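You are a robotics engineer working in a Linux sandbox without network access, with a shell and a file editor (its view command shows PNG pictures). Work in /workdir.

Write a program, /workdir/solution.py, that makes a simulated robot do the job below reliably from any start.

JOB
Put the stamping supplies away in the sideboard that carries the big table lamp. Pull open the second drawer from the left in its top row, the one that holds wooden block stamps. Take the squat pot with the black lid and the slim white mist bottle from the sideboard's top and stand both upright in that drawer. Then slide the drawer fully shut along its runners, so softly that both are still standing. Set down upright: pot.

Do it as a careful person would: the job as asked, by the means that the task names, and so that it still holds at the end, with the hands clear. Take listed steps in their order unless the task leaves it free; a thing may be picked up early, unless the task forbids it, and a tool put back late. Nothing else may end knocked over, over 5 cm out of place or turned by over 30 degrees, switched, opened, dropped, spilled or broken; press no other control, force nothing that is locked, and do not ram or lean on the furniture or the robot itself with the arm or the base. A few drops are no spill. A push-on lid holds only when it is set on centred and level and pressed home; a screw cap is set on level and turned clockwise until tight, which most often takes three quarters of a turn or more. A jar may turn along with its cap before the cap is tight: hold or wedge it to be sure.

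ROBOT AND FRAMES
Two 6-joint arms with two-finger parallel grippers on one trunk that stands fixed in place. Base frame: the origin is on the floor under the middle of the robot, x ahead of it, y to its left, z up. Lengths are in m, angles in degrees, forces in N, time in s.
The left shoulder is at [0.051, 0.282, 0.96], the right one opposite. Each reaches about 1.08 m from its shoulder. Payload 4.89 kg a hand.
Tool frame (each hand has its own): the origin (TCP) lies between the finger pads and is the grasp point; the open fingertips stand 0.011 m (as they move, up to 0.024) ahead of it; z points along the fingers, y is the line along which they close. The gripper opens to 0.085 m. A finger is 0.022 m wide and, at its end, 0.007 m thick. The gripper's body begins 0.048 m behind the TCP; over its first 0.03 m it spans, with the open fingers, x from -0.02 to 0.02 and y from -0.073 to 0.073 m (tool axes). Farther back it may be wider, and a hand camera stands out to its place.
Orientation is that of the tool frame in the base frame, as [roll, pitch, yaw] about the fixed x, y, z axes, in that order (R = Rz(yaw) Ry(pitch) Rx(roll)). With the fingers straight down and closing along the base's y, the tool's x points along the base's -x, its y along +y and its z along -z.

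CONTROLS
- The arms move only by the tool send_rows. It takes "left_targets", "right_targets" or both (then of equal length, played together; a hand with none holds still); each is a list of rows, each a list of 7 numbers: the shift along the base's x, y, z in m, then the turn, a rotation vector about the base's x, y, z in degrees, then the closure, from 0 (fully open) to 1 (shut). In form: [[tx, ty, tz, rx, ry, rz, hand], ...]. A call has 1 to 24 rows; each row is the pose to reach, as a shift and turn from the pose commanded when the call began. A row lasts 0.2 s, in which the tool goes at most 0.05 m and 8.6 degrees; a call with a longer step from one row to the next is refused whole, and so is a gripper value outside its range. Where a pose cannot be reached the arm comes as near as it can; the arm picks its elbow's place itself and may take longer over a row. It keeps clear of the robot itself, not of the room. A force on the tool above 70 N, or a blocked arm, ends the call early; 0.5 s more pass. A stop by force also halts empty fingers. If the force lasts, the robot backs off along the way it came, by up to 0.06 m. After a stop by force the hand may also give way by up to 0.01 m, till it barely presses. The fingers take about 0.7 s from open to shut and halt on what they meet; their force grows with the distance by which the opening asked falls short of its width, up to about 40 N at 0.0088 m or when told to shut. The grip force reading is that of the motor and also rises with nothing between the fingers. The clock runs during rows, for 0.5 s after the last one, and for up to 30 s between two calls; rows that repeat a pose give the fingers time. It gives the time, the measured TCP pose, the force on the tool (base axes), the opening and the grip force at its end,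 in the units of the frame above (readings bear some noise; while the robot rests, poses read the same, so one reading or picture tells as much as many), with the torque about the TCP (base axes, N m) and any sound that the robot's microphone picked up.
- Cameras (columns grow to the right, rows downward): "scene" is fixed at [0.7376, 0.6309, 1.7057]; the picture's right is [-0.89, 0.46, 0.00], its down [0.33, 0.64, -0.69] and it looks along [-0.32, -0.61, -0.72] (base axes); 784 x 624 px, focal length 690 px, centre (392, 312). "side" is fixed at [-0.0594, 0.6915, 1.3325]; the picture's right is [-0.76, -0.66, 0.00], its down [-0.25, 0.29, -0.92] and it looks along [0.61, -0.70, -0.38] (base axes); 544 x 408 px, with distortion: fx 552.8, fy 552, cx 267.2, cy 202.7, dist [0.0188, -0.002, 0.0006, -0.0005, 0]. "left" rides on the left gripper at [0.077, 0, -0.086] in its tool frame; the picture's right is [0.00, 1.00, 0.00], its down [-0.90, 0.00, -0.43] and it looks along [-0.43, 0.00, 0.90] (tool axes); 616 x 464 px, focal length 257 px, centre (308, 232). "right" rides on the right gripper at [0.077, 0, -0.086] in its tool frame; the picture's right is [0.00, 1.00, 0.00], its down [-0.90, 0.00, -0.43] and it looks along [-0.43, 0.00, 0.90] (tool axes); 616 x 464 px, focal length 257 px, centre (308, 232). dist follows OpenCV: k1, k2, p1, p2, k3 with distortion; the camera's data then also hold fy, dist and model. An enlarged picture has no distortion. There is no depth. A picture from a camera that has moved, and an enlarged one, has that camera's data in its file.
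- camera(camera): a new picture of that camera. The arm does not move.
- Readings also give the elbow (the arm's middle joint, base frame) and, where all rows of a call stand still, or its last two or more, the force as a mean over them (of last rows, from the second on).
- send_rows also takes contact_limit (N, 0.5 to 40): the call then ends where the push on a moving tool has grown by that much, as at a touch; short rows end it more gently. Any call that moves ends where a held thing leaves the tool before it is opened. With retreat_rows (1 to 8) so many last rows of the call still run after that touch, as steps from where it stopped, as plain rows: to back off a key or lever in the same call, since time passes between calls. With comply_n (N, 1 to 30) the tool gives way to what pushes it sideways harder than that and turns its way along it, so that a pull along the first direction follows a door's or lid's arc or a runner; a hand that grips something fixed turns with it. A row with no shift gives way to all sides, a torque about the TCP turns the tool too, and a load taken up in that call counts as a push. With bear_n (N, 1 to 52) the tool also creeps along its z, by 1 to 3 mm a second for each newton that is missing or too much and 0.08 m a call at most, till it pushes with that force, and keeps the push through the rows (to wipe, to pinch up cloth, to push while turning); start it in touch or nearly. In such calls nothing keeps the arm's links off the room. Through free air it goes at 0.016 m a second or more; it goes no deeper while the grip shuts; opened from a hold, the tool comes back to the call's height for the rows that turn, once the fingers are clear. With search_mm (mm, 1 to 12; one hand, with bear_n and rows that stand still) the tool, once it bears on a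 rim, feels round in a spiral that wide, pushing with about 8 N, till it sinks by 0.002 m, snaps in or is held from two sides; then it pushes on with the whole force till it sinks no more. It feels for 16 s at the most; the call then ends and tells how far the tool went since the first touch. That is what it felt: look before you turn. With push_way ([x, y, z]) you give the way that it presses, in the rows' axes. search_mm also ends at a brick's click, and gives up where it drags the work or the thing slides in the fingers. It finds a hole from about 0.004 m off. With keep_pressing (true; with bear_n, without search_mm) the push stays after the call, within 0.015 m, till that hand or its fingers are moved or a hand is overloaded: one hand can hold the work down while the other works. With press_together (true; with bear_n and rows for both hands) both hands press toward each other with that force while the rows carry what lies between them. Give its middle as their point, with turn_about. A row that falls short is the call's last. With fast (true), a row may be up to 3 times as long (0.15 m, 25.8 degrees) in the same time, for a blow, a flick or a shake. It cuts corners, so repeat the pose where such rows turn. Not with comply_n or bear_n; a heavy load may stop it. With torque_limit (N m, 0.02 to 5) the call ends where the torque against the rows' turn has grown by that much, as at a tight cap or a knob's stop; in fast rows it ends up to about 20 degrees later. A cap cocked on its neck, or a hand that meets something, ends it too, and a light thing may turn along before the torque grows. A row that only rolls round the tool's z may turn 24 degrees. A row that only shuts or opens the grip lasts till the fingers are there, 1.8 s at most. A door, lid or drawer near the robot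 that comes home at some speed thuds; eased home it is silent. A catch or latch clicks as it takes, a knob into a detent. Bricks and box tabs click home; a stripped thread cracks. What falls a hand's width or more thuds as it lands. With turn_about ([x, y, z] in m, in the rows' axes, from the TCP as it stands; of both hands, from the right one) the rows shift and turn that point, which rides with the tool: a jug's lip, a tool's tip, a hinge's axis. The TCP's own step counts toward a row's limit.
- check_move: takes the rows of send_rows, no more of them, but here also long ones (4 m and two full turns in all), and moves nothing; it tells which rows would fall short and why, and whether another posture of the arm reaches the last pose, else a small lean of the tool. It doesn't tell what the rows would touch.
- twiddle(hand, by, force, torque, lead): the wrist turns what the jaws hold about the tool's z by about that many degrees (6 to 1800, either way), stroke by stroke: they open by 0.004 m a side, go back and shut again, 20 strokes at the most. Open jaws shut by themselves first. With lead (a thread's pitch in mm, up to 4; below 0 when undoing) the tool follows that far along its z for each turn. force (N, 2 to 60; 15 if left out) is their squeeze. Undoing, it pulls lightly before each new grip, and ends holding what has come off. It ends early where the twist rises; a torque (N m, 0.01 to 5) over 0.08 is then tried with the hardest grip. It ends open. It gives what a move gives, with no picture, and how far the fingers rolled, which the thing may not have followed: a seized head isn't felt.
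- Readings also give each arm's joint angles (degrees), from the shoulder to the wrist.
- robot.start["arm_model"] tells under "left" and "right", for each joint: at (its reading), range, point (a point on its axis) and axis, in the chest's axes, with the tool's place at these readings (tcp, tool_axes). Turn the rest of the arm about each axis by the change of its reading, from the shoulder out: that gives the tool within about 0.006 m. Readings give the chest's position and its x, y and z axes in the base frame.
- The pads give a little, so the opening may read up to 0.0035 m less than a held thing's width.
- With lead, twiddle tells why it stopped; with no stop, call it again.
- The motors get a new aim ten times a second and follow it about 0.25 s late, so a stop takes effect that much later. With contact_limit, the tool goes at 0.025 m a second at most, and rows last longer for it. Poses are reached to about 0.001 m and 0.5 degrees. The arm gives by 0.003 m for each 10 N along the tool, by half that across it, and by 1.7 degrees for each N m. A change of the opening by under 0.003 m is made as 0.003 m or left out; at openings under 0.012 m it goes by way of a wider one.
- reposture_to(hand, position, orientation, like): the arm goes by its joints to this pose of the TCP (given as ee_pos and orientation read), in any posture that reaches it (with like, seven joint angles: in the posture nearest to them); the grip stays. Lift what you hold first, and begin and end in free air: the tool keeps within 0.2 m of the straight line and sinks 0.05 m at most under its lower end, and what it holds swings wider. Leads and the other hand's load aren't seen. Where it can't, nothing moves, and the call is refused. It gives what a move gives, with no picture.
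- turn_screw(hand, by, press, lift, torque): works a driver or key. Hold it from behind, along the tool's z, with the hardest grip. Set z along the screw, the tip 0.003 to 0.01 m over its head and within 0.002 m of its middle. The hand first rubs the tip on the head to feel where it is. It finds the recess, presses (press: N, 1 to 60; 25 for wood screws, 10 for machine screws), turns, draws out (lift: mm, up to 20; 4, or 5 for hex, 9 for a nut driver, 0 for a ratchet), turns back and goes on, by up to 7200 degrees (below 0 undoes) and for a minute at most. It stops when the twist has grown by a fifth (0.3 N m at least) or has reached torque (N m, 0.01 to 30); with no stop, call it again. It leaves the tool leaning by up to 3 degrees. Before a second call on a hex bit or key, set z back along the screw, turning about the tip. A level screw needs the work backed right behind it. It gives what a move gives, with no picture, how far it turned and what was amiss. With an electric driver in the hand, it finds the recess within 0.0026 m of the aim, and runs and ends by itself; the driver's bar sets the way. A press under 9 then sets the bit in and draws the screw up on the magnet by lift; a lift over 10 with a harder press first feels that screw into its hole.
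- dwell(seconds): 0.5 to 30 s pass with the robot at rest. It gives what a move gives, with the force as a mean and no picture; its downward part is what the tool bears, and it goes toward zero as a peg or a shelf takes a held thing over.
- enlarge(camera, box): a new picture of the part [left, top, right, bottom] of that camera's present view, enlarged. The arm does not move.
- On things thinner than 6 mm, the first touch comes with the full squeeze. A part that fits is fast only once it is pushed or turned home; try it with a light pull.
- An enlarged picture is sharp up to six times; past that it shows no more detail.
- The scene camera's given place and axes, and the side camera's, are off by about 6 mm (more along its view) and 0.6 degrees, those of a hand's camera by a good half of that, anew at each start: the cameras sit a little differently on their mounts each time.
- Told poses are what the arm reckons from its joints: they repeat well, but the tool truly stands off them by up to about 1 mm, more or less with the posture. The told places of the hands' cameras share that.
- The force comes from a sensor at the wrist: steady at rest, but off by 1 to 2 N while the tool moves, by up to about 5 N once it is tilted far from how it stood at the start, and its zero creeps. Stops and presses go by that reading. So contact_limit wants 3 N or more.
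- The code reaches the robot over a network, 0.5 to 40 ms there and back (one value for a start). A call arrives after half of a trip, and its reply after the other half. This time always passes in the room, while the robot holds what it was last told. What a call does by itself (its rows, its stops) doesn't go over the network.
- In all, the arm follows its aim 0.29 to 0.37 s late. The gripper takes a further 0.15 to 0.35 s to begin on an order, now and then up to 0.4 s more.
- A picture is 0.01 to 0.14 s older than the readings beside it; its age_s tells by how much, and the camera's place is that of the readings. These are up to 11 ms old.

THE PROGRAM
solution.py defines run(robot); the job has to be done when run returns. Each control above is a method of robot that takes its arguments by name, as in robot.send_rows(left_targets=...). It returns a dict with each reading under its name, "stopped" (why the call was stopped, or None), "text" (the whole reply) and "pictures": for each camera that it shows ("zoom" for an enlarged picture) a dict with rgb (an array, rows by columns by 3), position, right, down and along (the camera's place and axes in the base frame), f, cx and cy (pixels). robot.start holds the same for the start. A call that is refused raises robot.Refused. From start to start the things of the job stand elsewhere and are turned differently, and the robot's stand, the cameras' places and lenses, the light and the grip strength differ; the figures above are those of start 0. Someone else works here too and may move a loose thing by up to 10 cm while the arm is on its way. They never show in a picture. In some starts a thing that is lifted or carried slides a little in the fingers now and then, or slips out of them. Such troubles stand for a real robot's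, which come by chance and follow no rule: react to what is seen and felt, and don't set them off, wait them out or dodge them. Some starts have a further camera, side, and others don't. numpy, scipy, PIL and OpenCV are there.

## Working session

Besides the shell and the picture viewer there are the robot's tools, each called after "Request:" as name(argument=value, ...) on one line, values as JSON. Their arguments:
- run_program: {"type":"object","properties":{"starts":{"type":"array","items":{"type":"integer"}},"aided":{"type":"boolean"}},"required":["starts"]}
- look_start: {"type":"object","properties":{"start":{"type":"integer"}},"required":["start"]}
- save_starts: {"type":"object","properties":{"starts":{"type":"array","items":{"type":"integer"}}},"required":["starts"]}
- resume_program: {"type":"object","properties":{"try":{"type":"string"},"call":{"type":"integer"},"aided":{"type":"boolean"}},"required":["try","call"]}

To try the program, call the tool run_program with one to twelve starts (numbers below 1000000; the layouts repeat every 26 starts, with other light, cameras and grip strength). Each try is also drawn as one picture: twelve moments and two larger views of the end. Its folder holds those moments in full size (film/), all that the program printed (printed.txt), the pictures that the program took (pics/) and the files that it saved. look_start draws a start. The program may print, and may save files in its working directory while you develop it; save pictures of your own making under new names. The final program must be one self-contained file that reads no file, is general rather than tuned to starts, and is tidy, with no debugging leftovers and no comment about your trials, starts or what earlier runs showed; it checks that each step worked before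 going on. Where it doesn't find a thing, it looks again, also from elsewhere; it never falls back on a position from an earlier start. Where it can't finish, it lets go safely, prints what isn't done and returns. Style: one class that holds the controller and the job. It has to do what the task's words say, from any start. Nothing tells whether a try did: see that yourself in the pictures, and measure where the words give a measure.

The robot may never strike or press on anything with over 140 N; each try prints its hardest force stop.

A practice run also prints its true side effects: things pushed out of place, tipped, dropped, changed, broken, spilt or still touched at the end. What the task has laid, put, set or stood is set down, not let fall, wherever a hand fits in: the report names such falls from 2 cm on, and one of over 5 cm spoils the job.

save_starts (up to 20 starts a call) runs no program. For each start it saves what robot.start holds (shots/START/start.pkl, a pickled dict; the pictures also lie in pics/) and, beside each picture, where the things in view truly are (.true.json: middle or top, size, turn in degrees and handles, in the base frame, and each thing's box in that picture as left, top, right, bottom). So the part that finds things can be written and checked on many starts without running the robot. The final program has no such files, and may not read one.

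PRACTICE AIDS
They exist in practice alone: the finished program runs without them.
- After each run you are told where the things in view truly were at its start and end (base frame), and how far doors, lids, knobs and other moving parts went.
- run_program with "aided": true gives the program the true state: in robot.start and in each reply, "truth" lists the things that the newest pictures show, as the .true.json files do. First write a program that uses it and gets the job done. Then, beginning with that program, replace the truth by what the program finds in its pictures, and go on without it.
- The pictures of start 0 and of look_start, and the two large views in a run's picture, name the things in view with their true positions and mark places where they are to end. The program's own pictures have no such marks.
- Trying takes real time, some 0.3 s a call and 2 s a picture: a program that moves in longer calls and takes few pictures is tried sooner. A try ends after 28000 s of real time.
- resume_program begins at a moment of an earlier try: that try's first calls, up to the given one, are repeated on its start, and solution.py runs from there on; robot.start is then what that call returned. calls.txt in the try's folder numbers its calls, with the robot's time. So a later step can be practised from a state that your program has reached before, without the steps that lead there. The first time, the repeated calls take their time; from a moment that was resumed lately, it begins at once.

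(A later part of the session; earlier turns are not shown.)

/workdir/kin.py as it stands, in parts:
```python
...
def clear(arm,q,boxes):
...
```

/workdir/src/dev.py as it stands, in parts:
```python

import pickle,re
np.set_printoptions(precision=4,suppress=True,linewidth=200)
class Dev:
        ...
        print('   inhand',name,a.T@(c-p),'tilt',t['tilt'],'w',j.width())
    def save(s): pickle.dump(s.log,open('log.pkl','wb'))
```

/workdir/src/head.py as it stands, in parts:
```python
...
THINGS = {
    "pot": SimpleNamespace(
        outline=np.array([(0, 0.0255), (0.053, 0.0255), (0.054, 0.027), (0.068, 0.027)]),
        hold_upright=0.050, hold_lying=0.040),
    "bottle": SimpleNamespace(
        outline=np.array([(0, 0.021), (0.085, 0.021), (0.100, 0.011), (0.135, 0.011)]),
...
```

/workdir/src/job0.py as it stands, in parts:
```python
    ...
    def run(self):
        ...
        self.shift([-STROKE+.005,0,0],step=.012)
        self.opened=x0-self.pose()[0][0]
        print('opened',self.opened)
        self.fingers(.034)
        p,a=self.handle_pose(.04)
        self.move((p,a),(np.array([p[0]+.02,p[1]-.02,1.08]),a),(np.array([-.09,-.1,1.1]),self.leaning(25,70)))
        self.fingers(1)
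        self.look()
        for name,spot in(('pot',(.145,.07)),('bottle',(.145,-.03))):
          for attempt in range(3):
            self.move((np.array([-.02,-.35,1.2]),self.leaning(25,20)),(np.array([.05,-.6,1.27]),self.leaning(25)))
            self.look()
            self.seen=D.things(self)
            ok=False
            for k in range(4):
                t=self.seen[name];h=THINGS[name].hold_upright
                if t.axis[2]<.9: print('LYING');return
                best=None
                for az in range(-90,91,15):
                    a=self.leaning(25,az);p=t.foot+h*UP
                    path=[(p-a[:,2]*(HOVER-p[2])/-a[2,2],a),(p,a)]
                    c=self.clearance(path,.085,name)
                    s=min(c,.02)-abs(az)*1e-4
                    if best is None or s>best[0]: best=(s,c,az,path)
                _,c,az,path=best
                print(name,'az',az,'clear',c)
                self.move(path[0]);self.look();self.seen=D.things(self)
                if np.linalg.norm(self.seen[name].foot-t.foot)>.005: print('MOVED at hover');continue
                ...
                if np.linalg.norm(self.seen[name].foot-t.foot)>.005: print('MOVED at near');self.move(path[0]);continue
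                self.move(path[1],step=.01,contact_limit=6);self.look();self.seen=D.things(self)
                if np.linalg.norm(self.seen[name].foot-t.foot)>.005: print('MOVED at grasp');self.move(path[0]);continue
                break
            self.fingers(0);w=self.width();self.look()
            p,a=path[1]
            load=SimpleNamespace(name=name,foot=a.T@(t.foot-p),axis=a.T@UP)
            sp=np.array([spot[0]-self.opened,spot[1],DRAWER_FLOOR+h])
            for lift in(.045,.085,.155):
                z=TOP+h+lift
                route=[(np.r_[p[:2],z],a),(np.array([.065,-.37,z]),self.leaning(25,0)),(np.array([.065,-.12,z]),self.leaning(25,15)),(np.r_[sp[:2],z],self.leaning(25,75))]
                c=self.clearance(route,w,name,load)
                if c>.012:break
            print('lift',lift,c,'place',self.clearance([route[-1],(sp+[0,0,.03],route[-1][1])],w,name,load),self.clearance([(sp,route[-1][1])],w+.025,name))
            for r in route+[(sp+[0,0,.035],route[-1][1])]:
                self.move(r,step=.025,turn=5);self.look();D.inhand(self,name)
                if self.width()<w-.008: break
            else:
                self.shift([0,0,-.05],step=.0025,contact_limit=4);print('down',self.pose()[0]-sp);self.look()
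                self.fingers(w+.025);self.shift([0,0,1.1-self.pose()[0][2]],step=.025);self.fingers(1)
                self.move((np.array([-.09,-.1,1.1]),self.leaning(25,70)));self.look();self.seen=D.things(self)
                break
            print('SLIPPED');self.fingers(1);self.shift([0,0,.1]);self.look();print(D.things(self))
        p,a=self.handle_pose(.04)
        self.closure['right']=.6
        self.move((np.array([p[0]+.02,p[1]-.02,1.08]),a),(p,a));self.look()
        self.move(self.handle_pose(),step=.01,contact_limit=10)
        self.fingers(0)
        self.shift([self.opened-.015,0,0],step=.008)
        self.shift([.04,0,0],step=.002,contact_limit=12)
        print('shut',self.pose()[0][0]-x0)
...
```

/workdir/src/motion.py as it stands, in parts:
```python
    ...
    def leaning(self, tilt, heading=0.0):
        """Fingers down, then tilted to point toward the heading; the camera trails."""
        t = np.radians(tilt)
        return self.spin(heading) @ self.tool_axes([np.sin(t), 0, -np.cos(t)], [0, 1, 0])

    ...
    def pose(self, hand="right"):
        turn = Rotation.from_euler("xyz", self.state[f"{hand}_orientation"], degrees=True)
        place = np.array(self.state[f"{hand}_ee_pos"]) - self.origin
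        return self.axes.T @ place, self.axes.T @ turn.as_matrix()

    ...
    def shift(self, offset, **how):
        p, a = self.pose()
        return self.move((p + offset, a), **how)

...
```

```bash
cd /workdir; sed -n '1,14p' runs/006_start3/printed.txt | cut -c1-170; grep -vE '^#' runs/006_start3/printed.txt | head -14; ls runs/006_start3; 
python3 - <<'E'
s=open('src/dev.py').read()
s=s.replace("import pickle,re\n","import pickle,re,builtins\n_LOG=[]\ndef print(*a,**k): _LOG.append(' '.join(str(x) for x in a))\n")
s=s.replace("def save(s): pickle.dump(s.log,open('log.pkl','wb'))","def save(s):\n        pickle.dump(s.log,open('log.pkl','wb'));open('log.txt','w').write('\\n'.join(_LOG)+'\\n');_LOG.clear()")
open('src/dev.py','w').write(s)
E
cat src/head.py src/motion.py src/job0.py src/dev.py > solution.py
```

```text
# 1 t 2.1 l 7 [0.3599 0.4502 1.2697] F [0.2, -0.7, -1.2] w 0.0851 q [-41, -35, 0, 98, 73, 80, -40] 
# 3 t 6.1 l 17 [0.1501 0.72   1.3004] F [0.3, -0.4, -0.7] w 0.0851 q [-98, -22, 0, 83, 61, 90, -28] 
clear 0.02558396046610459 -0.008334473306657403
# 4 t 11.3 r 23 [-0.0385 -0.058   0.8984] F [0.9, 2.4, -2.9] w 0.034 q [43, 43, 0, 107, 211, 78, 120] 
# 6 t 15.1 r 8 [-0.0001 -0.0004  0.8606] F [1.0, 2.1, -2.8] w 0.034 q [45, 53, 0, 93, 207, 80, 120] 
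# 7 t 16.5 r 1 [ 0.0005 -0.0003  0.8612] F [3.5, 2.6, -0.3] w 0.0115 q [45, 52, 0, 93, 206, 80, 120] 
# 8 t 17.7 r 3 [ 0.0004 -0.0003  0.8611] F [12.7, 5.0, -0.2] w 0.0115 q [45, 52, 0, 93, 206, 80, 120] 
# 9 t 18.9 r 3 [-0.0057 -0.0002  0.8612] F [12.8, 5.8, 0.3] w 0.0115 q [45, 52, 0, 93, 207, 80, 120] 
# 10 t 23.9 r 22 [-0.2402 -0.0001  0.861 ] F [12.9, 5.3, 1.0] w 0.0115 q [65, 46, 0, 109, 217, 98, 130] 
opened 0.24069999999999997
# 11 t 25.9 r 1 [-0.2402 -0.0001  0.861 ] F [1.4, 2.4, -3.3] w 0.034 q [65, 46, 0, 109, 216, 98, 130] 
# 12 t 31.3 r 24 [-0.1545 -0.0798  1.0907] F [1.5, 1.5, -2.7] w 0.034 q [45, 11, 0, 104, 151, 67, 34] 
# 13 t 33.8 r 9 [-0.0905 -0.1     1.1004] F [0.8, 0.6, -1.7] w 0.034 q [44, 15, 0, 88, 126, 79, -23] 
# 14 t 35.4 r 1 [-0.0904 -0.1     1.1006] F [0.8, 0.6, -1.6] w 0.0851 q [44, 15, 0, 88, 126, 79, -23] 
clear 0.02558396046610459 -0.008334473306657403
opened 0.24069999999999997
pot az 0 clear 0.035735280483018446
MOVED at near
pot az 0 clear 0.035735280483018446
lift 0.045 0.026598368496527813 place 0.01980000000000001 0.002444566111369832
   inhand pot [0.0069 0.0004 0.015 ] tilt 0 w 0.052
   inhand pot [0.0078 0.0009 0.0148] tilt 0 w 0.052
   inhand pot [0.0074 0.0001 0.0152] tilt 0 w 0.052
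   inhand pot [0.0071 0.     0.0146] tilt 1 w 0.052
   inhand pot [0.0074 0.0011 0.0146] tilt 0 w 0.052
down [0.0004 0.0004 0.0005]
bottle az 0 clear 0.10823528048301834
lift 0.045 0.02990172073717873 place 0.02160000000000008 0.025362577947024376
calls.txt
film
film.png
log.pkl
pics
printed.txt
solution.py
```

Request:
run_program(starts=[0,1,6,9,10,12,14,23], aided=true)

```text
start 0: the program ran to its end; ended at 146 s after 81 calls; force stops 0; side effects: none; picture: runs/007_start0/film.png
truly, at the start (base frame, m): lamp sideboard second upper drawer middle [0.76, 0.282, 0.813], slid to 0.0 (shut 0.0, open 0.26); primer pot middle [0.667, -0.353, 0.984], turned -145.0 degrees; ink mist bottle middle [0.728, -0.453, 1.017], turned -138.0 degrees; table lamp middle [0.84, 0.255, 1.162], turned -90.0 degrees; table lamp cord middle [0.82, 0.447, 0.964]
truly, at the end (base frame, m): lamp sideboard second upper drawer middle [0.76, 0.282, 0.813], slid to 0.0 (shut 0.0, open 0.26); primer pot middle [0.754, 0.352, 0.797], turned -70.0 degrees; ink mist bottle middle [0.754, 0.251, 0.83], turned -63.0 degrees; table lamp switch middle [0.839, 0.129, 1.01], turned to -12.0 degrees (shut -12.0, open 12.0); lamp sideboard third upper drawer middle [0.76, -0.081, 0.813], slid to 0.0 (shut 0.0, open 0.26); table lamp middle [0.84, 0.255, 1.162], turned -90.0 degrees
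truly, parts that move: lamp sideboard second upper drawer slides from 0 (shut) to 260 (open) mm: 0 at the start, 0 to 244.3 on the way, 0 at the end; lamp sideboard second lower drawer slides from 0 (shut) to 260 (open) mm: 0 at the start, 0 to 0 on the way, 0 at the end; lamp sideboard third upper drawer slides from 0 (shut) to 260 (open) mm: 0 at the start, 0 to 0 on the way, 0 at the end; lamp sideboard third lower drawer slides from 0 (shut) to 260 (open) mm: 0 at the start, 0 to 0 on the way, 0 at the end; lamp sideboard first upper drawer slides from 0 (shut) to 260 (open) mm: 0 at the start, 0 to 0 on the way, 0 at the end; lamp sideboard fourth upper drawer slides from 0 (shut) to 260 (open) mm: 0 at the start, 0 to 0 on the way, 0 at the end; digit 1 key slides from 0 (shut) to 9 (open) mm: -0 at the start, -0 to -0 on the way, -0 at the end; letter q key slides from 0 (shut) to 9 (open) mm: -0 at the start, -0 to -0 on the way, -0 at the end

start 1: the program ran to its end; ended at 166 s after 98 calls; force stops 0; side effects: none; picture: runs/007_start1/film.png
truly, at the start (base frame, m): lamp sideboard second upper drawer middle [0.76, 0.282, 0.813], slid to 0.0 (shut 0.0, open 0.26); primer pot middle [0.7, -0.571, 0.984], turned 89.0 degrees; ink mist bottle middle [0.873, -0.5, 1.017], turned -1.0 degrees; table lamp middle [0.84, 0.255, 1.162], turned -90.0 degrees; table lamp cord middle [0.82, 0.447, 0.964]
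truly, at the end (base frame, m): lamp sideboard second upper drawer middle [0.76, 0.282, 0.813], slid to 0.0 (shut 0.0, open 0.26); primer pot middle [0.753, 0.35, 0.797], turned -175.0 degrees; ink mist bottle middle [0.749, 0.239, 0.83], turned 66.0 degrees; table lamp switch middle [0.839, 0.129, 1.01], turned to -12.0 degrees (shut -12.0, open 12.0); lamp sideboard third upper drawer middle [0.76, -0.081, 0.813], slid to 0.0 (shut 0.0, open 0.26); table lamp middle [0.84, 0.255, 1.162], turned -90.0 degrees
truly, parts that move: lamp sideboard second upper drawer slides from 0 (shut) to 260 (open) mm: 0 at the start, 0 to 242.1 on the way, 0 at the end; lamp sideboard second lower drawer slides from 0 (shut) to 260 (open) mm: 0 at the start, 0 to 0 on the way, 0 at the end; lamp sideboard third upper drawer slides from 0 (shut) to 260 (open) mm: 0 at the start, 0 to 0 on the way, 0 at the end; lamp sideboard third lower drawer slides from 0 (shut) to 260 (open) mm: 0 at the start, 0 to 0 on the way, 0 at the end; lamp sideboard first upper drawer slides from 0 (shut) to 260 (open) mm: 0 at the start, 0 to 0 on the way, 0 at the end; digit 1 key slides from 0 (shut) to 9 (open) mm: -0 at the start, -0 to -0 on the way, -0 at the end; letter q key slides from 0 (shut) to 9 (open) mm: -0 at the start, -0 to -0 on the way, -0 at the end; letter a key slides from 0 (shut) to 9 (open) mm: -0 at the start, -0 to -0 on the way, -0 at the end

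start 6: the program ran to its end; ended at 138 s after 81 calls; force stops 0; side effects: none; picture: runs/007_start6/film.png
truly, at the start (base frame, m): lamp sideboard second upper drawer middle [0.71, 0.282, 0.813], slid to 0.0 (shut 0.0, open 0.26); primer pot middle [0.622, -0.149, 0.984], turned -167.0 degrees; ink mist bottle middle [0.936, -0.391, 1.017], turned -62.0 degrees; table lamp middle [0.79, 0.255, 1.162], turned -90.0 degrees; table lamp switch middle [0.789, 0.13, 1.01], turned to -12.0 degrees (shut -12.0, open 12.0); table lamp cord middle [0.77, 0.448, 0.964]
truly, at the end (base frame, m): lamp sideboard second upper drawer middle [0.71, 0.282, 0.813], slid to 0.0 (shut 0.0, open 0.26); primer pot middle [0.705, 0.352, 0.797], turned -100.0 degrees; ink mist bottle middle [0.704, 0.251, 0.83], turned 13.0 degrees; table lamp switch middle [0.789, 0.13, 1.01], turned to -12.0 degrees (shut -12.0, open 12.0); lamp sideboard third upper drawer middle [0.71, -0.08, 0.813], slid to 0.0 (shut 0.0, open 0.26); table lamp middle [0.79, 0.255, 1.162], turned -90.0 degrees
truly, parts that move: lamp sideboard second upper drawer slides from 0 (shut) to 260 (open) mm: 0 at the start, 0 to 243.8 on the way, 0 at the end; table lamp switch turns from -12 (shut) to 12 (open) degrees: -12 at the start, -12 to -12 on the way, -12 at the end; lamp sideboard second lower drawer slides from 0 (shut) to 260 (open) mm: 0 at the start, 0 to 0 on the way, 0 at the end; lamp sideboard third upper drawer slides from 0 (shut) to 260 (open) mm: 0 at the start, 0 to 0 on the way, 0 at the end; lamp sideboard third lower drawer slides from 0 (shut) to 260 (open) mm: 0 at the start, 0 to 0 on the way, 0 at the end; lamp sideboard first upper drawer slides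 from 0 (shut) to 260 (open) mm: 0 at the start, 0 to 0 on the way, 0 at the end; lamp sideboard fourth upper drawer slides from 0 (shut) to 260 (open) mm: 0 at the start, 0 to 0 on the way, 0 at the end; digit 1 key slides from 0 (shut) to 9 (open) mm: -0 at the start, -0 to -0 on the way, -0 at the end

start 9: the program ran to its end; ended at 181 s after 113 calls; force stops 0; side effects: none; picture: runs/007_start9/film.png
truly, at the start (base frame, m): lamp sideboard second upper drawer middle [0.71, 0.282, 0.813], slid to 0.0 (shut 0.0, open 0.26); primer pot middle [0.638, -0.47, 0.984], turned -142.0 degrees; ink mist bottle middle [0.746, -0.082, 1.017], turned -82.0 degrees; table lamp middle [0.79, 0.255, 1.162], turned -90.0 degrees; table lamp cord middle [0.77, 0.447, 0.964]; table lamp plug middle [0.83, 0.5, 0.985], turned -90.0 degrees; table lamp switch middle [0.789, 0.129, 1.01], turned to -12.0 degrees (shut -12.0, open 12.0); clay ornament middle [0.76, 0.65, 1.036], turned -90.0 degrees; slate paperweight middle [0.65, 0.73, 0.954], turned -80.0 degrees
truly, at the end (base frame, m): lamp sideboard second upper drawer middle [0.71, 0.282, 0.813], slid to 0.0 (shut 0.0, open 0.26); primer pot middle [0.704, 0.353, 0.797], turned -70.0 degrees; ink mist bottle middle [0.703, 0.252, 0.83], turned -42.0 degrees; table lamp switch middle [0.789, 0.129, 1.01], turned to -12.0 degrees (shut -12.0, open 12.0); lamp sideboard third upper drawer middle [0.71, -0.081, 0.813], slid to 0.0 (shut 0.0, open 0.26); table lamp middle [0.79, 0.255, 1.162], turned -90.0 degrees
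truly, parts that move: lamp sideboard second upper drawer slides from 0 (shut) to 260 (open) mm: 0 at the start, 0 to 240.8 on the way, 0 at the end; table lamp switch turns from -12 (shut) to 12 (open) degrees: -12 at the start, -12 to -12 on the way, -12 at the end; lamp sideboard second lower drawer slides from 0 (shut) to 260 (open) mm: 0 at the start, 0 to 0 on the way, 0 at the end; lamp sideboard third upper drawer slides from 0 (shut) to 260 (open) mm: 0 at the start, 0 to 0 on the way, 0 at the end; lamp sideboard third lower drawer slides from 0 (shut) to 260 (open) mm: 0 at the start, 0 to 0 on the way, 0 at the end; lamp sideboard first upper drawer slides from 0 (shut) to 260 (open) mm: 0 at the start, 0 to 0 on the way, 0 at the end; digit 1 key slides from 0 (shut) to 9 (open) mm: -0 at the start, -0 to -0 on the way, -0 at the end; letter q key slides from 0 (shut) to 9 (open) mm: -0 at the start, -0 to -0 on the way, -0 at the end

start 10: the program ran to its end; ended at 105 s after 61 calls; force stops 0; side effects: mister tipped; picture: runs/007_start10/film.png
truly, at the start (base frame, m): lamp sideboard second upper drawer middle [0.71, 0.332, 0.813], slid to 0.0 (shut 0.0, open 0.26); primer pot middle [0.799, -0.245, 0.984], turned 158.0 degrees; ink mist bottle middle [0.724, -0.124, 1.017], turned -94.0 degrees; table lamp middle [0.79, 0.305, 1.162], turned -90.0 degrees; table lamp switch middle [0.789, 0.179, 1.01], turned to -12.0 degrees (shut -12.0, open 12.0); table lamp cord middle [0.77, 0.497, 0.964]
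truly, at the end (base frame, m): lamp sideboard second upper drawer middle [0.47, 0.332, 0.813], slid to 0.2398 (shut 0.0, open 0.26); primer pot middle [0.464, 0.402, 0.797], turned -131.0 degrees; lamp sideboard second upper drawer top [0.51, 0.332, 0.763], turned -90.0 degrees; ink mist bottle middle [0.628, -0.137, 0.971], turned -47.0 degrees; flower block stamp middle [0.88, -0.196, 0.964], turned -90.0 degrees; flower block stamp middle [0.88, -0.096, 0.964], turned -90.0 degrees
truly, parts that move: lamp sideboard second upper drawer slides from 0 (shut) to 260 (open) mm: 0 at the start, 0 to 239.8 on the way, 239.8 at the end; table lamp switch turns from -12 (shut) to 12 (open) degrees: -12 at the start, -12 to -12 on the way, -12 at the end; lamp sideboard second lower drawer slides from 0 (shut) to 260 (open) mm: 0 at the start, 0 to 0 on the way, 0 at the end; lamp sideboard third upper drawer slides from 0 (shut) to 260 (open) mm: 0 at the start, 0 to 0 on the way, 0 at the end; lamp sideboard third lower drawer slides from 0 (shut) to 260 (open) mm: 0 at the start, 0 to 0 on the way, 0 at the end; lamp sideboard first upper drawer slides from 0 (shut) to 260 (open) mm: 0 at the start, 0 to 0 on the way, 0 at the end; lamp sideboard fourth upper drawer slides from 0 (shut) to 260 (open) mm: 0 at the start, 0 to 0 on the way, 0 at the end; digit 1 key slides from 0 (shut) to 9 (open) mm: -0 at the start, -0 to -0 on the way, -0 at the end

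start 12: the program ran to its end; ended at 142 s after 81 calls; force stops 0; side effects: none; picture: runs/007_start12/film.png
truly, at the start (base frame, m): lamp sideboard second upper drawer middle [0.66, 0.232, 0.813], slid to 0.0 (shut 0.0, open 0.26); primer pot middle [0.585, -0.409, 0.984], turned 75.0 degrees; ink mist bottle middle [0.872, -0.403, 1.017], turned -101.0 degrees; table lamp middle [0.74, 0.205, 1.162], turned -90.0 degrees; table lamp cord middle [0.72, 0.397, 0.964]; table lamp switch middle [0.739, 0.079, 1.01], turned to -12.0 degrees (shut -12.0, open 12.0); flower block stamp middle [0.83, -0.249, 0.964], turned -90.0 degrees; flower block stamp middle [0.83, -0.149, 0.964], turned -90.0 degrees; clay ornament middle [0.71, 0.6, 1.036], turned -90.0 degrees; lamp sideboard third upper drawer middle [0.66, -0.131, 0.813], slid to 0.0 (shut 0.0, open 0.26)
truly, at the end (base frame, m): lamp sideboard second upper drawer middle [0.66, 0.232, 0.813], slid to 0.0 (shut 0.0, open 0.26); primer pot middle [0.654, 0.303, 0.797], turned 148.0 degrees; ink mist bottle middle [0.653, 0.198, 0.83], turned -24.0 degrees; table lamp switch middle [0.739, 0.079, 1.01], turned to -12.0 degrees (shut -12.0, open 12.0); lamp sideboard third upper drawer middle [0.66, -0.131, 0.813], slid to 0.0 (shut 0.0, open 0.26); table lamp middle [0.74, 0.205, 1.162], turned -90.0 degrees
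truly, parts that move: lamp sideboard second upper drawer slides from 0 (shut) to 260 (open) mm: 0 at the start, 0 to 240.8 on the way, 0 at the end; table lamp switch turns from -12 (shut) to 12 (open) degrees: -12 at the start, -12 to -12 on the way, -12 at the end; lamp sideboard third upper drawer slides from 0 (shut) to 260 (open) mm: 0 at the start, 0 to 0 on the way, 0 at the end; lamp sideboard second lower drawer slides from 0 (shut) to 260 (open) mm: 0 at the start, 0 to 0 on the way, 0 at the end; lamp sideboard third lower drawer slides from 0 (shut) to 260 (open) mm: 0 at the start, 0 to 0 on the way, 0 at the end; lamp sideboard first upper drawer slides from 0 (shut) to 260 (open) mm: 0 at the start, 0 to 0 on the way, 0 at the end; lamp sideboard fourth upper drawer slides from 0 (shut) to 260 (open) mm: 0 at the start, 0 to 0 on the way, 0 at the end; digit 1 key slides from 0 (shut) to 9 (open) mm: -0 at the start, -0 to -0 on the way, -0 at the end

start 14: the program ran to its end; ended at 183 s after 114 calls; force stops 0; side effects: none; picture: runs/007_start14/film.png
truly, at the start (base frame, m): lamp sideboard second upper drawer middle [0.76, 0.282, 0.813], slid to 0.0 (shut 0.0, open 0.26); primer pot middle [0.688, -0.383, 0.984], turned 4.0 degrees; ink mist bottle middle [0.942, -0.551, 1.017], turned 59.0 degrees; table lamp middle [0.84, 0.255, 1.162], turned -90.0 degrees
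truly, at the end (base frame, m): lamp sideboard second upper drawer middle [0.76, 0.282, 0.813], slid to 0.0 (shut 0.0, open 0.26); primer pot middle [0.754, 0.352, 0.797], turned 69.0 degrees; ink mist bottle middle [0.758, 0.268, 0.83], turned 173.0 degrees; table lamp switch middle [0.839, 0.129, 1.01], turned to -12.0 degrees (shut -12.0, open 12.0); lamp sideboard third upper drawer middle [0.76, -0.081, 0.813], slid to 0.0 (shut 0.0, open 0.26); table lamp middle [0.84, 0.255, 1.162], turned -90.0 degrees
truly, parts that move: lamp sideboard second upper drawer slides from 0 (shut) to 260 (open) mm: 0 at the start, 0 to 242.2 on the way, 0 at the end; lamp sideboard second lower drawer slides from 0 (shut) to 260 (open) mm: 0 at the start, 0 to 0 on the way, 0 at the end; lamp sideboard third upper drawer slides from 0 (shut) to 260 (open) mm: 0 at the start, 0 to 0 on the way, 0 at the end; lamp sideboard third lower drawer slides from 0 (shut) to 260 (open) mm: 0 at the start, 0 to 0 on the way, 0 at the end; lamp sideboard first upper drawer slides from 0 (shut) to 260 (open) mm: 0 at the start, 0 to 0 on the way, 0 at the end; digit 1 key slides from 0 (shut) to 9 (open) mm: -0 at the start, -0 to -0 on the way, -0 at the end; letter q key slides from 0 (shut) to 9 (open) mm: -0 at the start, -0 to -0 on the way, -0 at the end; lamp sideboard fourth upper drawer slides from 0 (shut) to 260 (open) mm: 0 at the start, 0 to 0 on the way, 0 at the end

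start 23: the program ran to its end; ended at 137 s after 81 calls; force stops 0; side effects: none; picture: runs/007_start23/film.png
truly, at the start (base frame, m): lamp sideboard second upper drawer middle [0.76, 0.282, 0.813], slid to 0.0 (shut 0.0, open 0.26); primer pot middle [0.708, -0.304, 0.984], turned -56.0 degrees; ink mist bottle middle [0.801, -0.296, 1.017], turned 146.0 degrees; table lamp middle [0.84, 0.255, 1.162], turned -90.0 degrees; table lamp cord middle [0.82, 0.448, 0.964]; clay ornament middle [0.81, 0.65, 1.036], turned -90.0 degrees; table lamp plug middle [0.88, 0.5, 0.985], turned -90.0 degrees; table lamp switch middle [0.839, 0.13, 1.01], turned to -12.0 degrees (shut -12.0, open 12.0)
truly, at the end (base frame, m): lamp sideboard second upper drawer middle [0.76, 0.282, 0.813], slid to 0.0 (shut 0.0, open 0.26); primer pot middle [0.754, 0.352, 0.797], turned 19.0 degrees; ink mist bottle middle [0.752, 0.253, 0.83], turned -139.0 degrees; table lamp switch middle [0.839, 0.13, 1.01], turned to -12.0 degrees (shut -12.0, open 12.0); lamp sideboard third upper drawer middle [0.76, -0.08, 0.813], slid to 0.0 (shut 0.0, open 0.26); table lamp middle [0.84, 0.255, 1.162], turned -90.0 degrees
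truly, parts that move: lamp sideboard second upper drawer slides from 0 (shut) to 260 (open) mm: 0 at the start, 0 to 240.9 on the way, 0 at the end; table lamp switch turns from -12 (shut) to 12 (open) degrees: -12 at the start, -12 to -12 on the way, -12 at the end; lamp sideboard second lower drawer slides from 0 (shut) to 260 (open) mm: 0 at the start, 0 to 0 on the way, 0 at the end; lamp sideboard third upper drawer slides from 0 (shut) to 260 (open) mm: 0 at the start, 0 to 0 on the way, 0 at the end; lamp sideboard third lower drawer slides from 0 (shut) to 260 (open) mm: 0 at the start, 0 to 0 on the way, 0 at the end; lamp sideboard first upper drawer slides from 0 (shut) to 260 (open) mm: 0 at the start, 0 to 0 on the way, 0 at the end; lamp sideboard fourth upper drawer slides from 0 (shut) to 260 (open) mm: 0 at the start, 0 to 0 on the way, 0 at the end; digit 1 key slides from 0 (shut) to 9 (open) mm: -0 at the start, -0 to -0 on the way, -0 at the end
```

```bash
cd /workdir; for s in 1 9 10 12 14; do echo == $s; grep -vE '^#|^clear|^opened|^lift' runs/007_start$s/log.txt | cut -c1-200 | awk '!(/inhand/ && / tilt [01] / && (/pot.* 0.01[345]/ || /bottle.* 0.05[012]/))' ; grep -E "\[['\"]" runs/007_start$s/log.txt | grep -v "changed by as much" | cut -c1-300; done; for s in 0 1 6 9 10 12 14 23; do grep -E '^# (9|10) ' runs/007_start$s/log.txt | tail -1| cut -c1-90; done
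```

```text
== 1
pot az -30 clear 0.019065811818423064
down [0.0003 0.0005 0.0009]
bottle az 0 clear 0.046236167506003276
   inhand bottle [ 0.0033 -0.0709  0.1086] tilt 1 w 0.0
SLIPPED
{'pot': namespace(name='pot', foot=array([-0.097,  0.068,  0.763]), axis=array([0., 0., 1.])), 'bottle': namespace(name='bottle', foot=array([ 0.168 , -0.564 ,  0.9505]), axis=array([0., 0., 1.]))}
bottle az 0 clear 0.10923528048301867
   inhand bottle [ 0.0283 -0.0001  0.0485] tilt 1 w 0.0209
down [-0.0002 -0.0001 -0.0015]
shut 0.00019999999999997797
# 55 t 98.4 r 21 [ 0.1249 -0.4941  1.1177] F [-0.7, 0.2, -0.9] w 0.0 q [7, 15, 0, 85, 125, 93, 6] ['stopped in row 15 (right hand): the held thing left the tool; the commanded pose is now the measured one']
== 9
pot az 0 clear 0.035735280483018446
   inhand pot [ 0.0212 -0.0015  0.0571] tilt 0 w 0.038
SLIPPED
{'pot': namespace(name='pot', foot=array([ 0.085, -0.754,  0.95 ]), axis=array([0., 0., 1.])), 'bottle': namespace(name='bottle', foot=array([ 0.188 , -0.364 ,  0.9495]), axis=array([0., 0., 1.]))}
pot az 0 clear 0.035735280483018446
   inhand pot [ 0.0207 -0.0776  0.0583] tilt 0 w 0.0243
SLIPPED
{'pot': namespace(name='pot', foot=array([ 0.085, -0.711,  0.95 ]), axis=array([0., 0., 1.])), 'bottle': namespace(name='bottle', foot=array([ 0.188 , -0.364 ,  0.9495]), axis=array([0., 0., 1.]))}
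pot az 0 clear 0.035735280483018446
   inhand pot [ 0.008  -0.0001  0.0174] tilt 2 w 0.0513
   inhand pot [ 0.0078 -0.0003  0.0163] tilt 2 w 0.0513
   inhand pot [ 0.0085 -0.0003  0.0163] tilt 2 w 0.0513
   inhand pot [ 0.0103 -0.0007  0.02  ] tilt 3 w 0.0513
down [0.0003 0.0003 0.0076]
bottle az 30 clear 0.022316347369471204
   inhand bottle [0.0376 0.0012 0.08  ] tilt 1 w 0.0217
   inhand bottle [0.0377 0.0005 0.08  ] tilt 1 w 0.0217
   inhand bottle [0.0374 0.0008 0.0805] tilt 1 w 0.0217
   inhand bottle [0.0374 0.0009 0.0799] tilt 1 w 0.0217
   inhand bottle [ 0.0357 -0.0002  0.0761] tilt 0 w 0.0217
down [-0.0002  0.0004  0.0281]
shut 0.0006000000000000449
# 26 t 52.0 r 4 [ 0.0801 -0.7524  1.0447] F [1.7, -1.1, -0.8] w 0.038 q [-22, 1, 0, 112, 137, 80, -20] ['stopped in row 4 (right hand): the held thing left the tool; the commanded pose is now the measured one']
# 43 t 73.6 r 18 [ 0.0788 -0.6333  1.0455] F [1.7, -1.6, -0.1] w 0.0243 q [-8, 1, 0, 112, 139, 86, -7] ['stopped in row 7 (right hand): the held thing left the tool; the commanded pose is now the measured one']
== 10
pot az 0 clear 0.035735280483018446
down [0.0008 0.0006 0.0012]
bottle az 0 clear 0.09550000000000004
   inhand bottle [ 0.0804 -0.0793  0.1252] tilt 89 w 0.0
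SLIPPED
{'pot': namespace(name='pot', foot=array([-0.094,  0.07 ,  0.763]), axis=array([0., 0., 1.])), 'bottle': namespace(name='bottle', foot=array([ 0.0025, -0.469 ,  0.971 ]), axis=array([1., 0., 0.]))}
LYING
# 55 t 97.5 r 8 [ 0.0903 -0.3912  1.1183] F [-0.9, 0.0, -1.6] w 0.0 q [23, 15, 0, 85, 123, 100, 21] ['stopped in row 6 (right hand): the held thing left the tool; the commanded pose is now the measured one']
== 12
pot az 0 clear 0.035735280483018446
   inhand pot [ 0.0067 -0.0004  0.0163] tilt 1 w 0.0515
   inhand pot [ 0.0066 -0.0008  0.0165] tilt 1 w 0.0515
down [-0.0002  0.0005  0.0018]
bottle az 0 clear 0.10823528048301834
   inhand bottle [ 0.0254 -0.0002  0.0499] tilt 1 w 0.0207
   inhand bottle [ 0.0269 -0.0006  0.05  ] tilt 1 w 0.0207
   inhand bottle [ 0.0258 -0.0009  0.05  ] tilt 1 w 0.0207
down [ 0.0002 -0.0001  0.0008]
shut 9.999999999998899e-05
== 14
pot az 0 clear 0.035735280483018446
   inhand pot [ 0.0217 -0.0746  0.0579] tilt 0 w 0.0257
SLIPPED
{'pot': namespace(name='pot', foot=array([ 0.078, -0.598,  0.95 ]), axis=array([0., 0., 1.])), 'bottle': namespace(name='bottle', foot=array([ 0.334 , -0.833 ,  0.9495]), axis=array([0., 0., 1.]))}
pot az 0 clear 0.035735280483018446
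down [ 0.0005  0.0001 -0.0006]
bottle az -45 clear 0.021900666067372964
   inhand bottle [ 0.0408 -0.0012  0.089 ] tilt 0 w 0.0
SLIPPED
{'pot': namespace(name='pot', foot=array([-0.096,  0.07 ,  0.763]), axis=array([0., 0., 1.])), 'bottle': namespace(name='bottle', foot=array([ 0.334 , -0.834 ,  0.9505]), axis=array([0., 0., 1.]))}
bottle az -45 clear 0.020900666067372852
   inhand bottle [ 0.0176 -0.0001  0.0533] tilt 4 w 0.0208
   inhand bottle [ 0.0177 -0.0005  0.0532] tilt 4 w 0.0208
   inhand bottle [ 0.0184 -0.0005  0.0532] tilt 4 w 0.0208
   inhand bottle [ 0.0142 -0.      0.0531] tilt 6 w 0.0208
down [0.0006 0.0002 0.0002]
shut 0.0007000000000000339
# 28 t 52.4 r 14 [ 0.0729 -0.5227  1.0448] F [-1.2, 0.2, 0.3] w 0.0257 q [5, 11, 0, 102, 138, 92, 4] ['stopped in row 7 (right hand): the held thing left the tool; the commanded pose is now the measured one']
# 70 t 110.1 r 4 [ 0.3344 -0.8332  1.1159] F [-1.2, -0.2, -0.6] w 0.0 q [-13, 49, 0, 32, 102, 102, 28] ['stopped in row 4 (right hand): the held thing left the tool; the commanded pose is now the measured one']
# 73 t 113.2 r 5 [ 0.3336 -0.833   1.1868] F [-1.3, 0.4, -0.1] w 0.0853 q [-13, 59, 0, 1, 82, 102, 28] ['right hand out of reach, approached as far as the arm can: row 4 (row 4: joint 3 at its end (1 is at the shoulder); short by 0.017 m and 0.0 degrees)']
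# 10 t 25.4 r 22 [-0.2434 -0.0002  0.86  ] F [8.4, -1.4, 5.2] w 0.0117 q [56, 48, 0, 105, 
# 10 t 25.0 r 22 [-0.2417 -0.0001  0.8603] F [8.0, -1.1, 5.7] w 0.0115 q [56, 48, 0, 104, 
# 10 t 24.3 r 22 [-0.2435 -0.0001  0.8601] F [3.8, -1.4, -0.6] w 0.0116 q [61, 47, 0, 107,
# 10 t 25.1 r 22 [-0.2412  0.      0.8609] F [12.2, 1.1, 4.5] w 0.0118 q [60, 47, 0, 107, 
# 10 t 24.8 r 22 [-0.2393 -0.0003  0.8601] F [13.9, 0.7, 0.6] w 0.0115 q [63, 50, 0, 98, 2
# 10 t 24.9 r 22 [-0.2407 -0.0002  0.8595] F [12.3, -3.7, 2.7] w 0.0115 q [63, 44, 0, 117,
# 10 t 24.2 r 22 [-0.2421 -0.0001  0.8602] F [7.9, 1.7, 2.7] w 0.0116 q [56, 48, 0, 104, 2
# 10 t 24.0 r 22 [-0.2407 -0.0002  0.8604] F [10.9, -4.0, -0.4] w 0.0116 q [56, 48, 0, 104
```

```bash
cd /workdir; python3 - <<'E'
s=open('src/job0.py').read()
s=s.replace("(('pot',(.145,.07)),('bottle',(.145,-.03)))","(('pot',(.145,.095)),('bottle',(.145,.015)))")
s=s.replace("t=self.seen[name];h=THINGS[name].hold_upright","t=self.seen[name];h,tau={'pot':(.038,25),'bottle':(.065,45)}[name]")
s=s.replace("a=self.leaning(25,az)","a=self.leaning(tau,az)")
s=s.replace("self.leaning(25,0)),(np.array([.065,-.12,z]),self.leaning(25,15)),(np.r_[sp[:2],z],self.leaning(25,75))","self.leaning(tau,0)),(np.array([.065,-.12,z]),self.leaning(tau,15)),(np.r_[sp[:2],z],self.leaning(tau,80))")
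s=s.replace("for lift in(.045,.085,.155)","for lift in(.04,.085,.155)").replace("if c>.012:break","if c>.008:break")
s=s.replace("self.shift([0,0,.1])","self.shift(-self.pose()[1][:,2]*.1)")
open('src/job0.py','w').write(s)
E
cat src/head.py src/motion.py src/job0.py src/dev.py > solution.py
```

```text
(no output)
```

Request:
run_program(starts=[1,9,10,14], aided=true)

```text
start 1: the program ran to its end; ended at 147 s after 81 calls; force stops 0; side effects: none; picture: runs/008_start1/film.png
truly, at the start (base frame, m): lamp sideboard second upper drawer middle [0.76, 0.282, 0.813], slid to 0.0 (shut 0.0, open 0.26); primer pot middle [0.7, -0.571, 0.984], turned 89.0 degrees; ink mist bottle middle [0.873, -0.5, 1.017], turned -1.0 degrees; table lamp middle [0.84, 0.255, 1.162], turned -90.0 degrees; table lamp cord middle [0.82, 0.447, 0.964]
truly, at the end (base frame, m): lamp sideboard second upper drawer middle [0.76, 0.282, 0.813], slid to 0.0 (shut 0.0, open 0.26); primer pot middle [0.753, 0.377, 0.797], turned -162.0 degrees; ink mist bottle middle [0.774, 0.308, 0.83], turned 60.0 degrees; table lamp switch middle [0.839, 0.129, 1.01], turned to -12.0 degrees (shut -12.0, open 12.0); lamp sideboard third upper drawer middle [0.76, -0.081, 0.813], slid to 0.0 (shut 0.0, open 0.26); table lamp middle [0.84, 0.255, 1.162], turned -90.0 degrees
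truly, parts that move: lamp sideboard second upper drawer slides from 0 (shut) to 260 (open) mm: 0 at the start, 0 to 242.1 on the way, 0 at the end; lamp sideboard second lower drawer slides from 0 (shut) to 260 (open) mm: 0 at the start, 0 to 0 on the way, 0 at the end; lamp sideboard third upper drawer slides from 0 (shut) to 260 (open) mm: 0 at the start, 0 to 0 on the way, 0 at the end; lamp sideboard third lower drawer slides from 0 (shut) to 260 (open) mm: 0 at the start, 0 to 0 on the way, 0 at the end; lamp sideboard first upper drawer slides from 0 (shut) to 260 (open) mm: 0 at the start, 0 to 0 on the way, 0 at the end; digit 1 key slides from 0 (shut) to 9 (open) mm: -0 at the start, -0 to -0 on the way, -0 at the end; letter q key slides from 0 (shut) to 9 (open) mm: -0 at the start, -0 to -0 on the way, -0 at the end; letter a key slides from 0 (shut) to 9 (open) mm: -0 at the start, -0 to -0 on the way, -0 at the end

start 9: the program ran to its end; ended at 143 s after 81 calls; force stops 0; side effects: none; picture: runs/008_start9/film.png
truly, at the start (base frame, m): lamp sideboard second upper drawer middle [0.71, 0.282, 0.813], slid to 0.0 (shut 0.0, open 0.26); primer pot middle [0.638, -0.47, 0.984], turned -142.0 degrees; ink mist bottle middle [0.746, -0.082, 1.017], turned -82.0 degrees; table lamp middle [0.79, 0.255, 1.162], turned -90.0 degrees; table lamp cord middle [0.77, 0.447, 0.964]; table lamp plug middle [0.83, 0.5, 0.985], turned -90.0 degrees; table lamp switch middle [0.789, 0.129, 1.01], turned to -12.0 degrees (shut -12.0, open 12.0); clay ornament middle [0.76, 0.65, 1.036], turned -90.0 degrees; slate paperweight middle [0.65, 0.73, 0.954], turned -80.0 degrees
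truly, at the end (base frame, m): lamp sideboard second upper drawer middle [0.71, 0.282, 0.813], slid to 0.0 (shut 0.0, open 0.26); primer pot middle [0.703, 0.378, 0.797], turned -64.0 degrees; ink mist bottle middle [0.703, 0.296, 0.83], turned -37.0 degrees; table lamp switch middle [0.789, 0.129, 1.01], turned to -12.0 degrees (shut -12.0, open 12.0); lamp sideboard third upper drawer middle [0.71, -0.081, 0.813], slid to 0.0 (shut 0.0, open 0.26); table lamp middle [0.79, 0.255, 1.162], turned -90.0 degrees
truly, parts that move: lamp sideboard second upper drawer slides from 0 (shut) to 260 (open) mm: 0 at the start, 0 to 241.5 on the way, 0 at the end; table lamp switch turns from -12 (shut) to 12 (open) degrees: -12 at the start, -12 to -12 on the way, -12 at the end; lamp sideboard second lower drawer slides from 0 (shut) to 260 (open) mm: 0 at the start, 0 to 0 on the way, 0 at the end; lamp sideboard third upper drawer slides from 0 (shut) to 260 (open) mm: 0 at the start, 0 to 0 on the way, 0 at the end; lamp sideboard third lower drawer slides from 0 (shut) to 260 (open) mm: 0 at the start, 0 to 0 on the way, 0 at the end; lamp sideboard first upper drawer slides from 0 (shut) to 260 (open) mm: 0 at the start, 0 to 0 on the way, 0 at the end; digit 1 key slides from 0 (shut) to 9 (open) mm: -0 at the start, -0 to -0 on the way, -0 at the end; letter q key slides from 0 (shut) to 9 (open) mm: -0 at the start, -0 to -0 on the way, -0 at the end

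start 10: the program ran to its end; ended at 166 s after 96 calls; force stops 0; side effects: none; picture: runs/008_start10/film.png
truly, at the start (base frame, m): lamp sideboard second upper drawer middle [0.71, 0.332, 0.813], slid to 0.0 (shut 0.0, open 0.26); primer pot middle [0.799, -0.245, 0.984], turned 158.0 degrees; ink mist bottle middle [0.724, -0.124, 1.017], turned -94.0 degrees; table lamp middle [0.79, 0.305, 1.162], turned -90.0 degrees; table lamp switch middle [0.789, 0.179, 1.01], turned to -12.0 degrees (shut -12.0, open 12.0); table lamp cord middle [0.77, 0.497, 0.964]
truly, at the end (base frame, m): lamp sideboard second upper drawer middle [0.71, 0.332, 0.813], slid to 0.0 (shut 0.0, open 0.26); primer pot middle [0.703, 0.427, 0.797], turned -128.0 degrees; ink mist bottle middle [0.703, 0.348, 0.83], turned -13.0 degrees; table lamp switch middle [0.789, 0.179, 1.01], turned to -12.0 degrees (shut -12.0, open 12.0); lamp sideboard third upper drawer middle [0.71, -0.031, 0.813], slid to 0.0 (shut 0.0, open 0.26); table lamp middle [0.79, 0.305, 1.162], turned -90.0 degrees
truly, parts that move: lamp sideboard second upper drawer slides from 0 (shut) to 260 (open) mm: 0 at the start, 0 to 240.7 on the way, 0 at the end; table lamp switch turns from -12 (shut) to 12 (open) degrees: -12 at the start, -12 to -12 on the way, -12 at the end; lamp sideboard second lower drawer slides from 0 (shut) to 260 (open) mm: 0 at the start, 0 to 0 on the way, 0 at the end; lamp sideboard third upper drawer slides from 0 (shut) to 260 (open) mm: 0 at the start, 0 to 0 on the way, 0 at the end; lamp sideboard third lower drawer slides from 0 (shut) to 260 (open) mm: 0 at the start, 0 to 0 on the way, 0 at the end; lamp sideboard first upper drawer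 slides from 0 (shut) to 260 (open) mm: 0 at the start, 0 to 0 on the way, 0 at the end; lamp sideboard fourth upper drawer slides from 0 (shut) to 260 (open) mm: 0 at the start, 0 to 0 on the way, 0 at the end; digit 1 key slides from 0 (shut) to 9 (open) mm: -0 at the start, -0 to -0 on the way, -0 at the end

start 14: the program ran to its end; ended at 165 s after 98 calls; force stops 0; side effects: none; picture: runs/008_start14/film.png
truly, at the start (base frame, m): lamp sideboard second upper drawer middle [0.76, 0.282, 0.813], slid to 0.0 (shut 0.0, open 0.26); primer pot middle [0.688, -0.383, 0.984], turned 4.0 degrees; ink mist bottle middle [0.942, -0.551, 1.017], turned 59.0 degrees; table lamp middle [0.84, 0.255, 1.162], turned -90.0 degrees
truly, at the end (base frame, m): lamp sideboard second upper drawer middle [0.76, 0.282, 0.813], slid to 0.0 (shut 0.0, open 0.26); primer pot middle [0.754, 0.376, 0.797], turned 84.0 degrees; ink mist bottle middle [0.754, 0.297, 0.83], turned -148.0 degrees; table lamp switch middle [0.839, 0.129, 1.01], turned to -12.0 degrees (shut -12.0, open 12.0); lamp sideboard third upper drawer middle [0.76, -0.081, 0.813], slid to 0.0 (shut 0.0, open 0.26); table lamp middle [0.84, 0.255, 1.162], turned -90.0 degrees
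truly, parts that move: lamp sideboard second upper drawer slides from 0 (shut) to 260 (open) mm: 0 at the start, 0 to 242.6 on the way, 0 at the end; lamp sideboard second lower drawer slides from 0 (shut) to 260 (open) mm: 0 at the start, 0 to 0 on the way, 0 at the end; lamp sideboard third upper drawer slides from 0 (shut) to 260 (open) mm: 0 at the start, 0 to 0 on the way, 0 at the end; lamp sideboard third lower drawer slides from 0 (shut) to 260 (open) mm: 0 at the start, 0 to 0 on the way, 0 at the end; lamp sideboard first upper drawer slides from 0 (shut) to 260 (open) mm: 0 at the start, 0 to 0 on the way, 0 at the end; digit 1 key slides from 0 (shut) to 9 (open) mm: -0 at the start, -0 to -0 on the way, -0 at the end; letter q key slides from 0 (shut) to 9 (open) mm: -0 at the start, -0 to -0 on the way, -0 at the end; lamp sideboard fourth upper drawer slides from 0 (shut) to 260 (open) mm: 0 at the start, 0 to 0 on the way, 0 at the end
```

```bash
cd /workdir; for s in 1 9 10 14; do echo == $s; grep -vE '^#|^clear|^opened' runs/008_start$s/log.txt | cut -c1-200 | uniq ; grep -E "\[['\"]" runs/008_start$s/log.txt | grep -v "changed by as much" | cut -c1-250; done
```

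```text
== 1
pot az -30 clear 0.019065811818423064
lift 0.04 0.027142568326402928 place 0.01980000000000001 -0.0066558609816049635
   inhand pot [0.0022 0.0007 0.0041] tilt 1 w 0.0536
   inhand pot [0.0017 0.0007 0.0042] tilt 1 w 0.0536
   inhand pot [0.0024 0.0004 0.0041] tilt 1 w 0.0536
   inhand pot [0.0019 0.0003 0.0035] tilt 1 w 0.0536
   inhand pot [0.0022 0.0009 0.0043] tilt 1 w 0.0536
down [0.     0.     0.0004]
bottle az 0 clear 0.0445
lift 0.04 0.025170171323235707 place -0.015517943709870467 -0.03258184319492852
   inhand bottle [-0.0015  0.0004 -0.0028] tilt 0 w 0.0403
   inhand bottle [ 0.0152 -0.0009  0.0355] tilt 5 w 0.0403
   inhand bottle [ 0.0151 -0.0013  0.0357] tilt 5 w 0.0403
   inhand bottle [ 0.0162 -0.0021  0.0404] tilt 14 w 0.0353
   inhand bottle [ 0.0164 -0.0023  0.0407] tilt 14 w 0.0347
down [ 0.0005 -0.0001  0.0452]
shut 9.999999999998899e-05
== 9
pot az 0 clear 0.023735280483018432
lift 0.04 0.027142568326402928 place 0.01980000000000001 -0.007327519583880095
   inhand pot [ 0.0165 -0.      0.0391] tilt 0 w 0.0517
   inhand pot [0.0156 0.0005 0.0385] tilt 0 w 0.0517
   inhand pot [ 0.0179 -0.0001  0.0408] tilt 0 w 0.0513
   inhand pot [0.0178 0.0001 0.0408] tilt 0 w 0.0513
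   inhand pot [ 0.0179 -0.0005  0.0403] tilt 0 w 0.0513
down [-0.0001  0.0001  0.0402]
bottle az 30 clear 0.029119207767331436
lift 0.04 0.025174609322166776 place -0.015131432647576146 -0.03006614233012688
   inhand bottle [-0.0013 -0.0008 -0.0013] tilt 0 w 0.0391
   inhand bottle [ 0.0029 -0.      0.0012] tilt 0 w 0.0391
   inhand bottle [ 0.0025 -0.0001  0.0014] tilt 0 w 0.0391
   inhand bottle [ 0.0025 -0.0006  0.0012] tilt 0 w 0.0391
   inhand bottle [ 0.0027 -0.0002  0.0011] tilt 0 w 0.0391
down [0.0001 0.0002 0.0053]
shut 0.0
== 10
pot az 0 clear 0.023735280483018432
lift 0.155 -1.0 place -1.0 -0.0076256396540599
   inhand pot [ 0.0586 -0.0015  0.1249] tilt 0 w 0.0147
SLIPPED
{'pot': namespace(name='pot', foot=array([ 0.241, -0.578,  0.95 ]), axis=array([0., 0., 1.])), 'bottle': namespace(name='bottle', foot=array([ 0.166 , -0.456 ,  0.9495]), axis=array([0., 0., 1.]))}
pot az 0 clear 0.023735280483018432
lift 0.155 -1.0 place -1.0 -0.0076256396540599
   inhand pot [0.0018 0.0007 0.0031] tilt 1 w 0.0535
   inhand pot [0.0015 0.001  0.0028] tilt 0 w 0.0535
   inhand pot [0.0024 0.0004 0.0034] tilt 1 w 0.0535
   inhand pot [0.0017 0.0006 0.0033] tilt 1 w 0.0532
   inhand pot [0.0015 0.001  0.0031] tilt 0 w 0.0532
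down [ 0.0006 -0.0001 -0.0003]
bottle az 0 clear 0.04962996784593788
lift 0.04 0.02515266159986317 place -0.014492293430196715 -0.027572098305163863
   inhand bottle [-0.0028  0.0007 -0.0015] tilt 0 w 0.04
   inhand bottle [-0.0028  0.0003 -0.0028] tilt 0 w 0.04
   inhand bottle [-0.0025  0.0003 -0.0016] tilt 0 w 0.04
   inhand bottle [-0.0027  0.0004 -0.0021] tilt 0 w 0.04
   inhand bottle [-0.0035 -0.0003 -0.0024] tilt 0 w 0.04
down [ 0.0002  0.0003 -0.0014]
shut 0.0005999999999999339
# 26 t 52.8 r 9 [ 0.2408 -0.5772  1.122 ] F [-0.5, 0.3, -0.8] w 0.0147 q [3, 23, 0, 74, 122, 91, 3] ['stopped in row 8 (right hand): the held thing left the tool; the commanded pose is now the measured one']
# 47 t 83.4 r 15 [-0.0934  0.09    1.1427] F [0.8, 0.4, -0.7] w 0.0532 q [53, 62, 0, 2, 87, 79, -23] ['right hand out of reach, approached as far as the arm can: row 15 (row 15: joint 3 at its end (1 is at the shoulder); short by 0.006 m and 1.0 degr
== 14
pot az 0 clear 0.023735280483018432
lift 0.04 0.027142568326402928 place 0.01980000000000001 -0.006665427411357512
   inhand pot [ 0.0021 -0.0003  0.0043] tilt 0 w 0.0529
   inhand pot [ 0.0022 -0.0004  0.0045] tilt 0 w 0.0529
   inhand pot [ 0.0014 -0.0002  0.0042] tilt 0 w 0.0529
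   inhand pot [0.0023 0.0001 0.0034] tilt 0 w 0.0529
   inhand pot [ 0.002  -0.0005  0.0045] tilt 1 w 0.0529
down [ 0.0002 -0.0002  0.0005]
bottle az -45 clear 0.022705321112452503
lift 0.04 0.02518806830435642 place -0.015515132363739206 -0.03255298525250806
   inhand bottle [-0.0016  0.0001 -0.0011] tilt 0 w 0.0392
   inhand bottle [ 0.0378 -0.0021  0.0162] tilt 17 w 0.0235
SLIPPED
{'pot': namespace(name='pot', foot=array([-0.097,  0.094,  0.763]), axis=array([0., 0., 1.])), 'bottle': namespace(name='bottle', foot=array([ 0.069 , -0.376 ,  0.9505]), axis=array([0., 0., 1.]))}
bottle az 0 clear 0.05062996784593799
lift 0.04 0.025165757527835904 place -0.015515132363739206 -0.03255298525250806
   inhand bottle [-0.0021 -0.     -0.0003] tilt 0 w 0.0397
   inhand bottle [-0.0028 -0.0004 -0.0008] tilt 0 w 0.0397
   inhand bottle [-0.0015 -0.     -0.0008] tilt 0 w 0.0392
   inhand bottle [-0.0018 -0.0007 -0.0015] tilt 0 w 0.0392
   inhand bottle [-0.0015 -0.0005 -0.0014] tilt 0 w 0.0392
down [ 0.0009 -0.0004  0.0001]
shut 0.0008000000000000229
# 82 t 132.4 r 1 [-0.0972  0.0145  0.8281] F [1.0, 0.8, 1.4] w 0.0651 q [41, 51, 0, 85, 175, 63, -29] ['the right forearm leant on something, up to 5 N']
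# 83 t 135.6 r 13 [-0.097   0.0149  1.1002] F [0.8, 0.3, 0.8] w 0.0651 q [41, 31, 0, 74, 144, 63, -29] ['the right forearm leant on something, up to 5 N']
```

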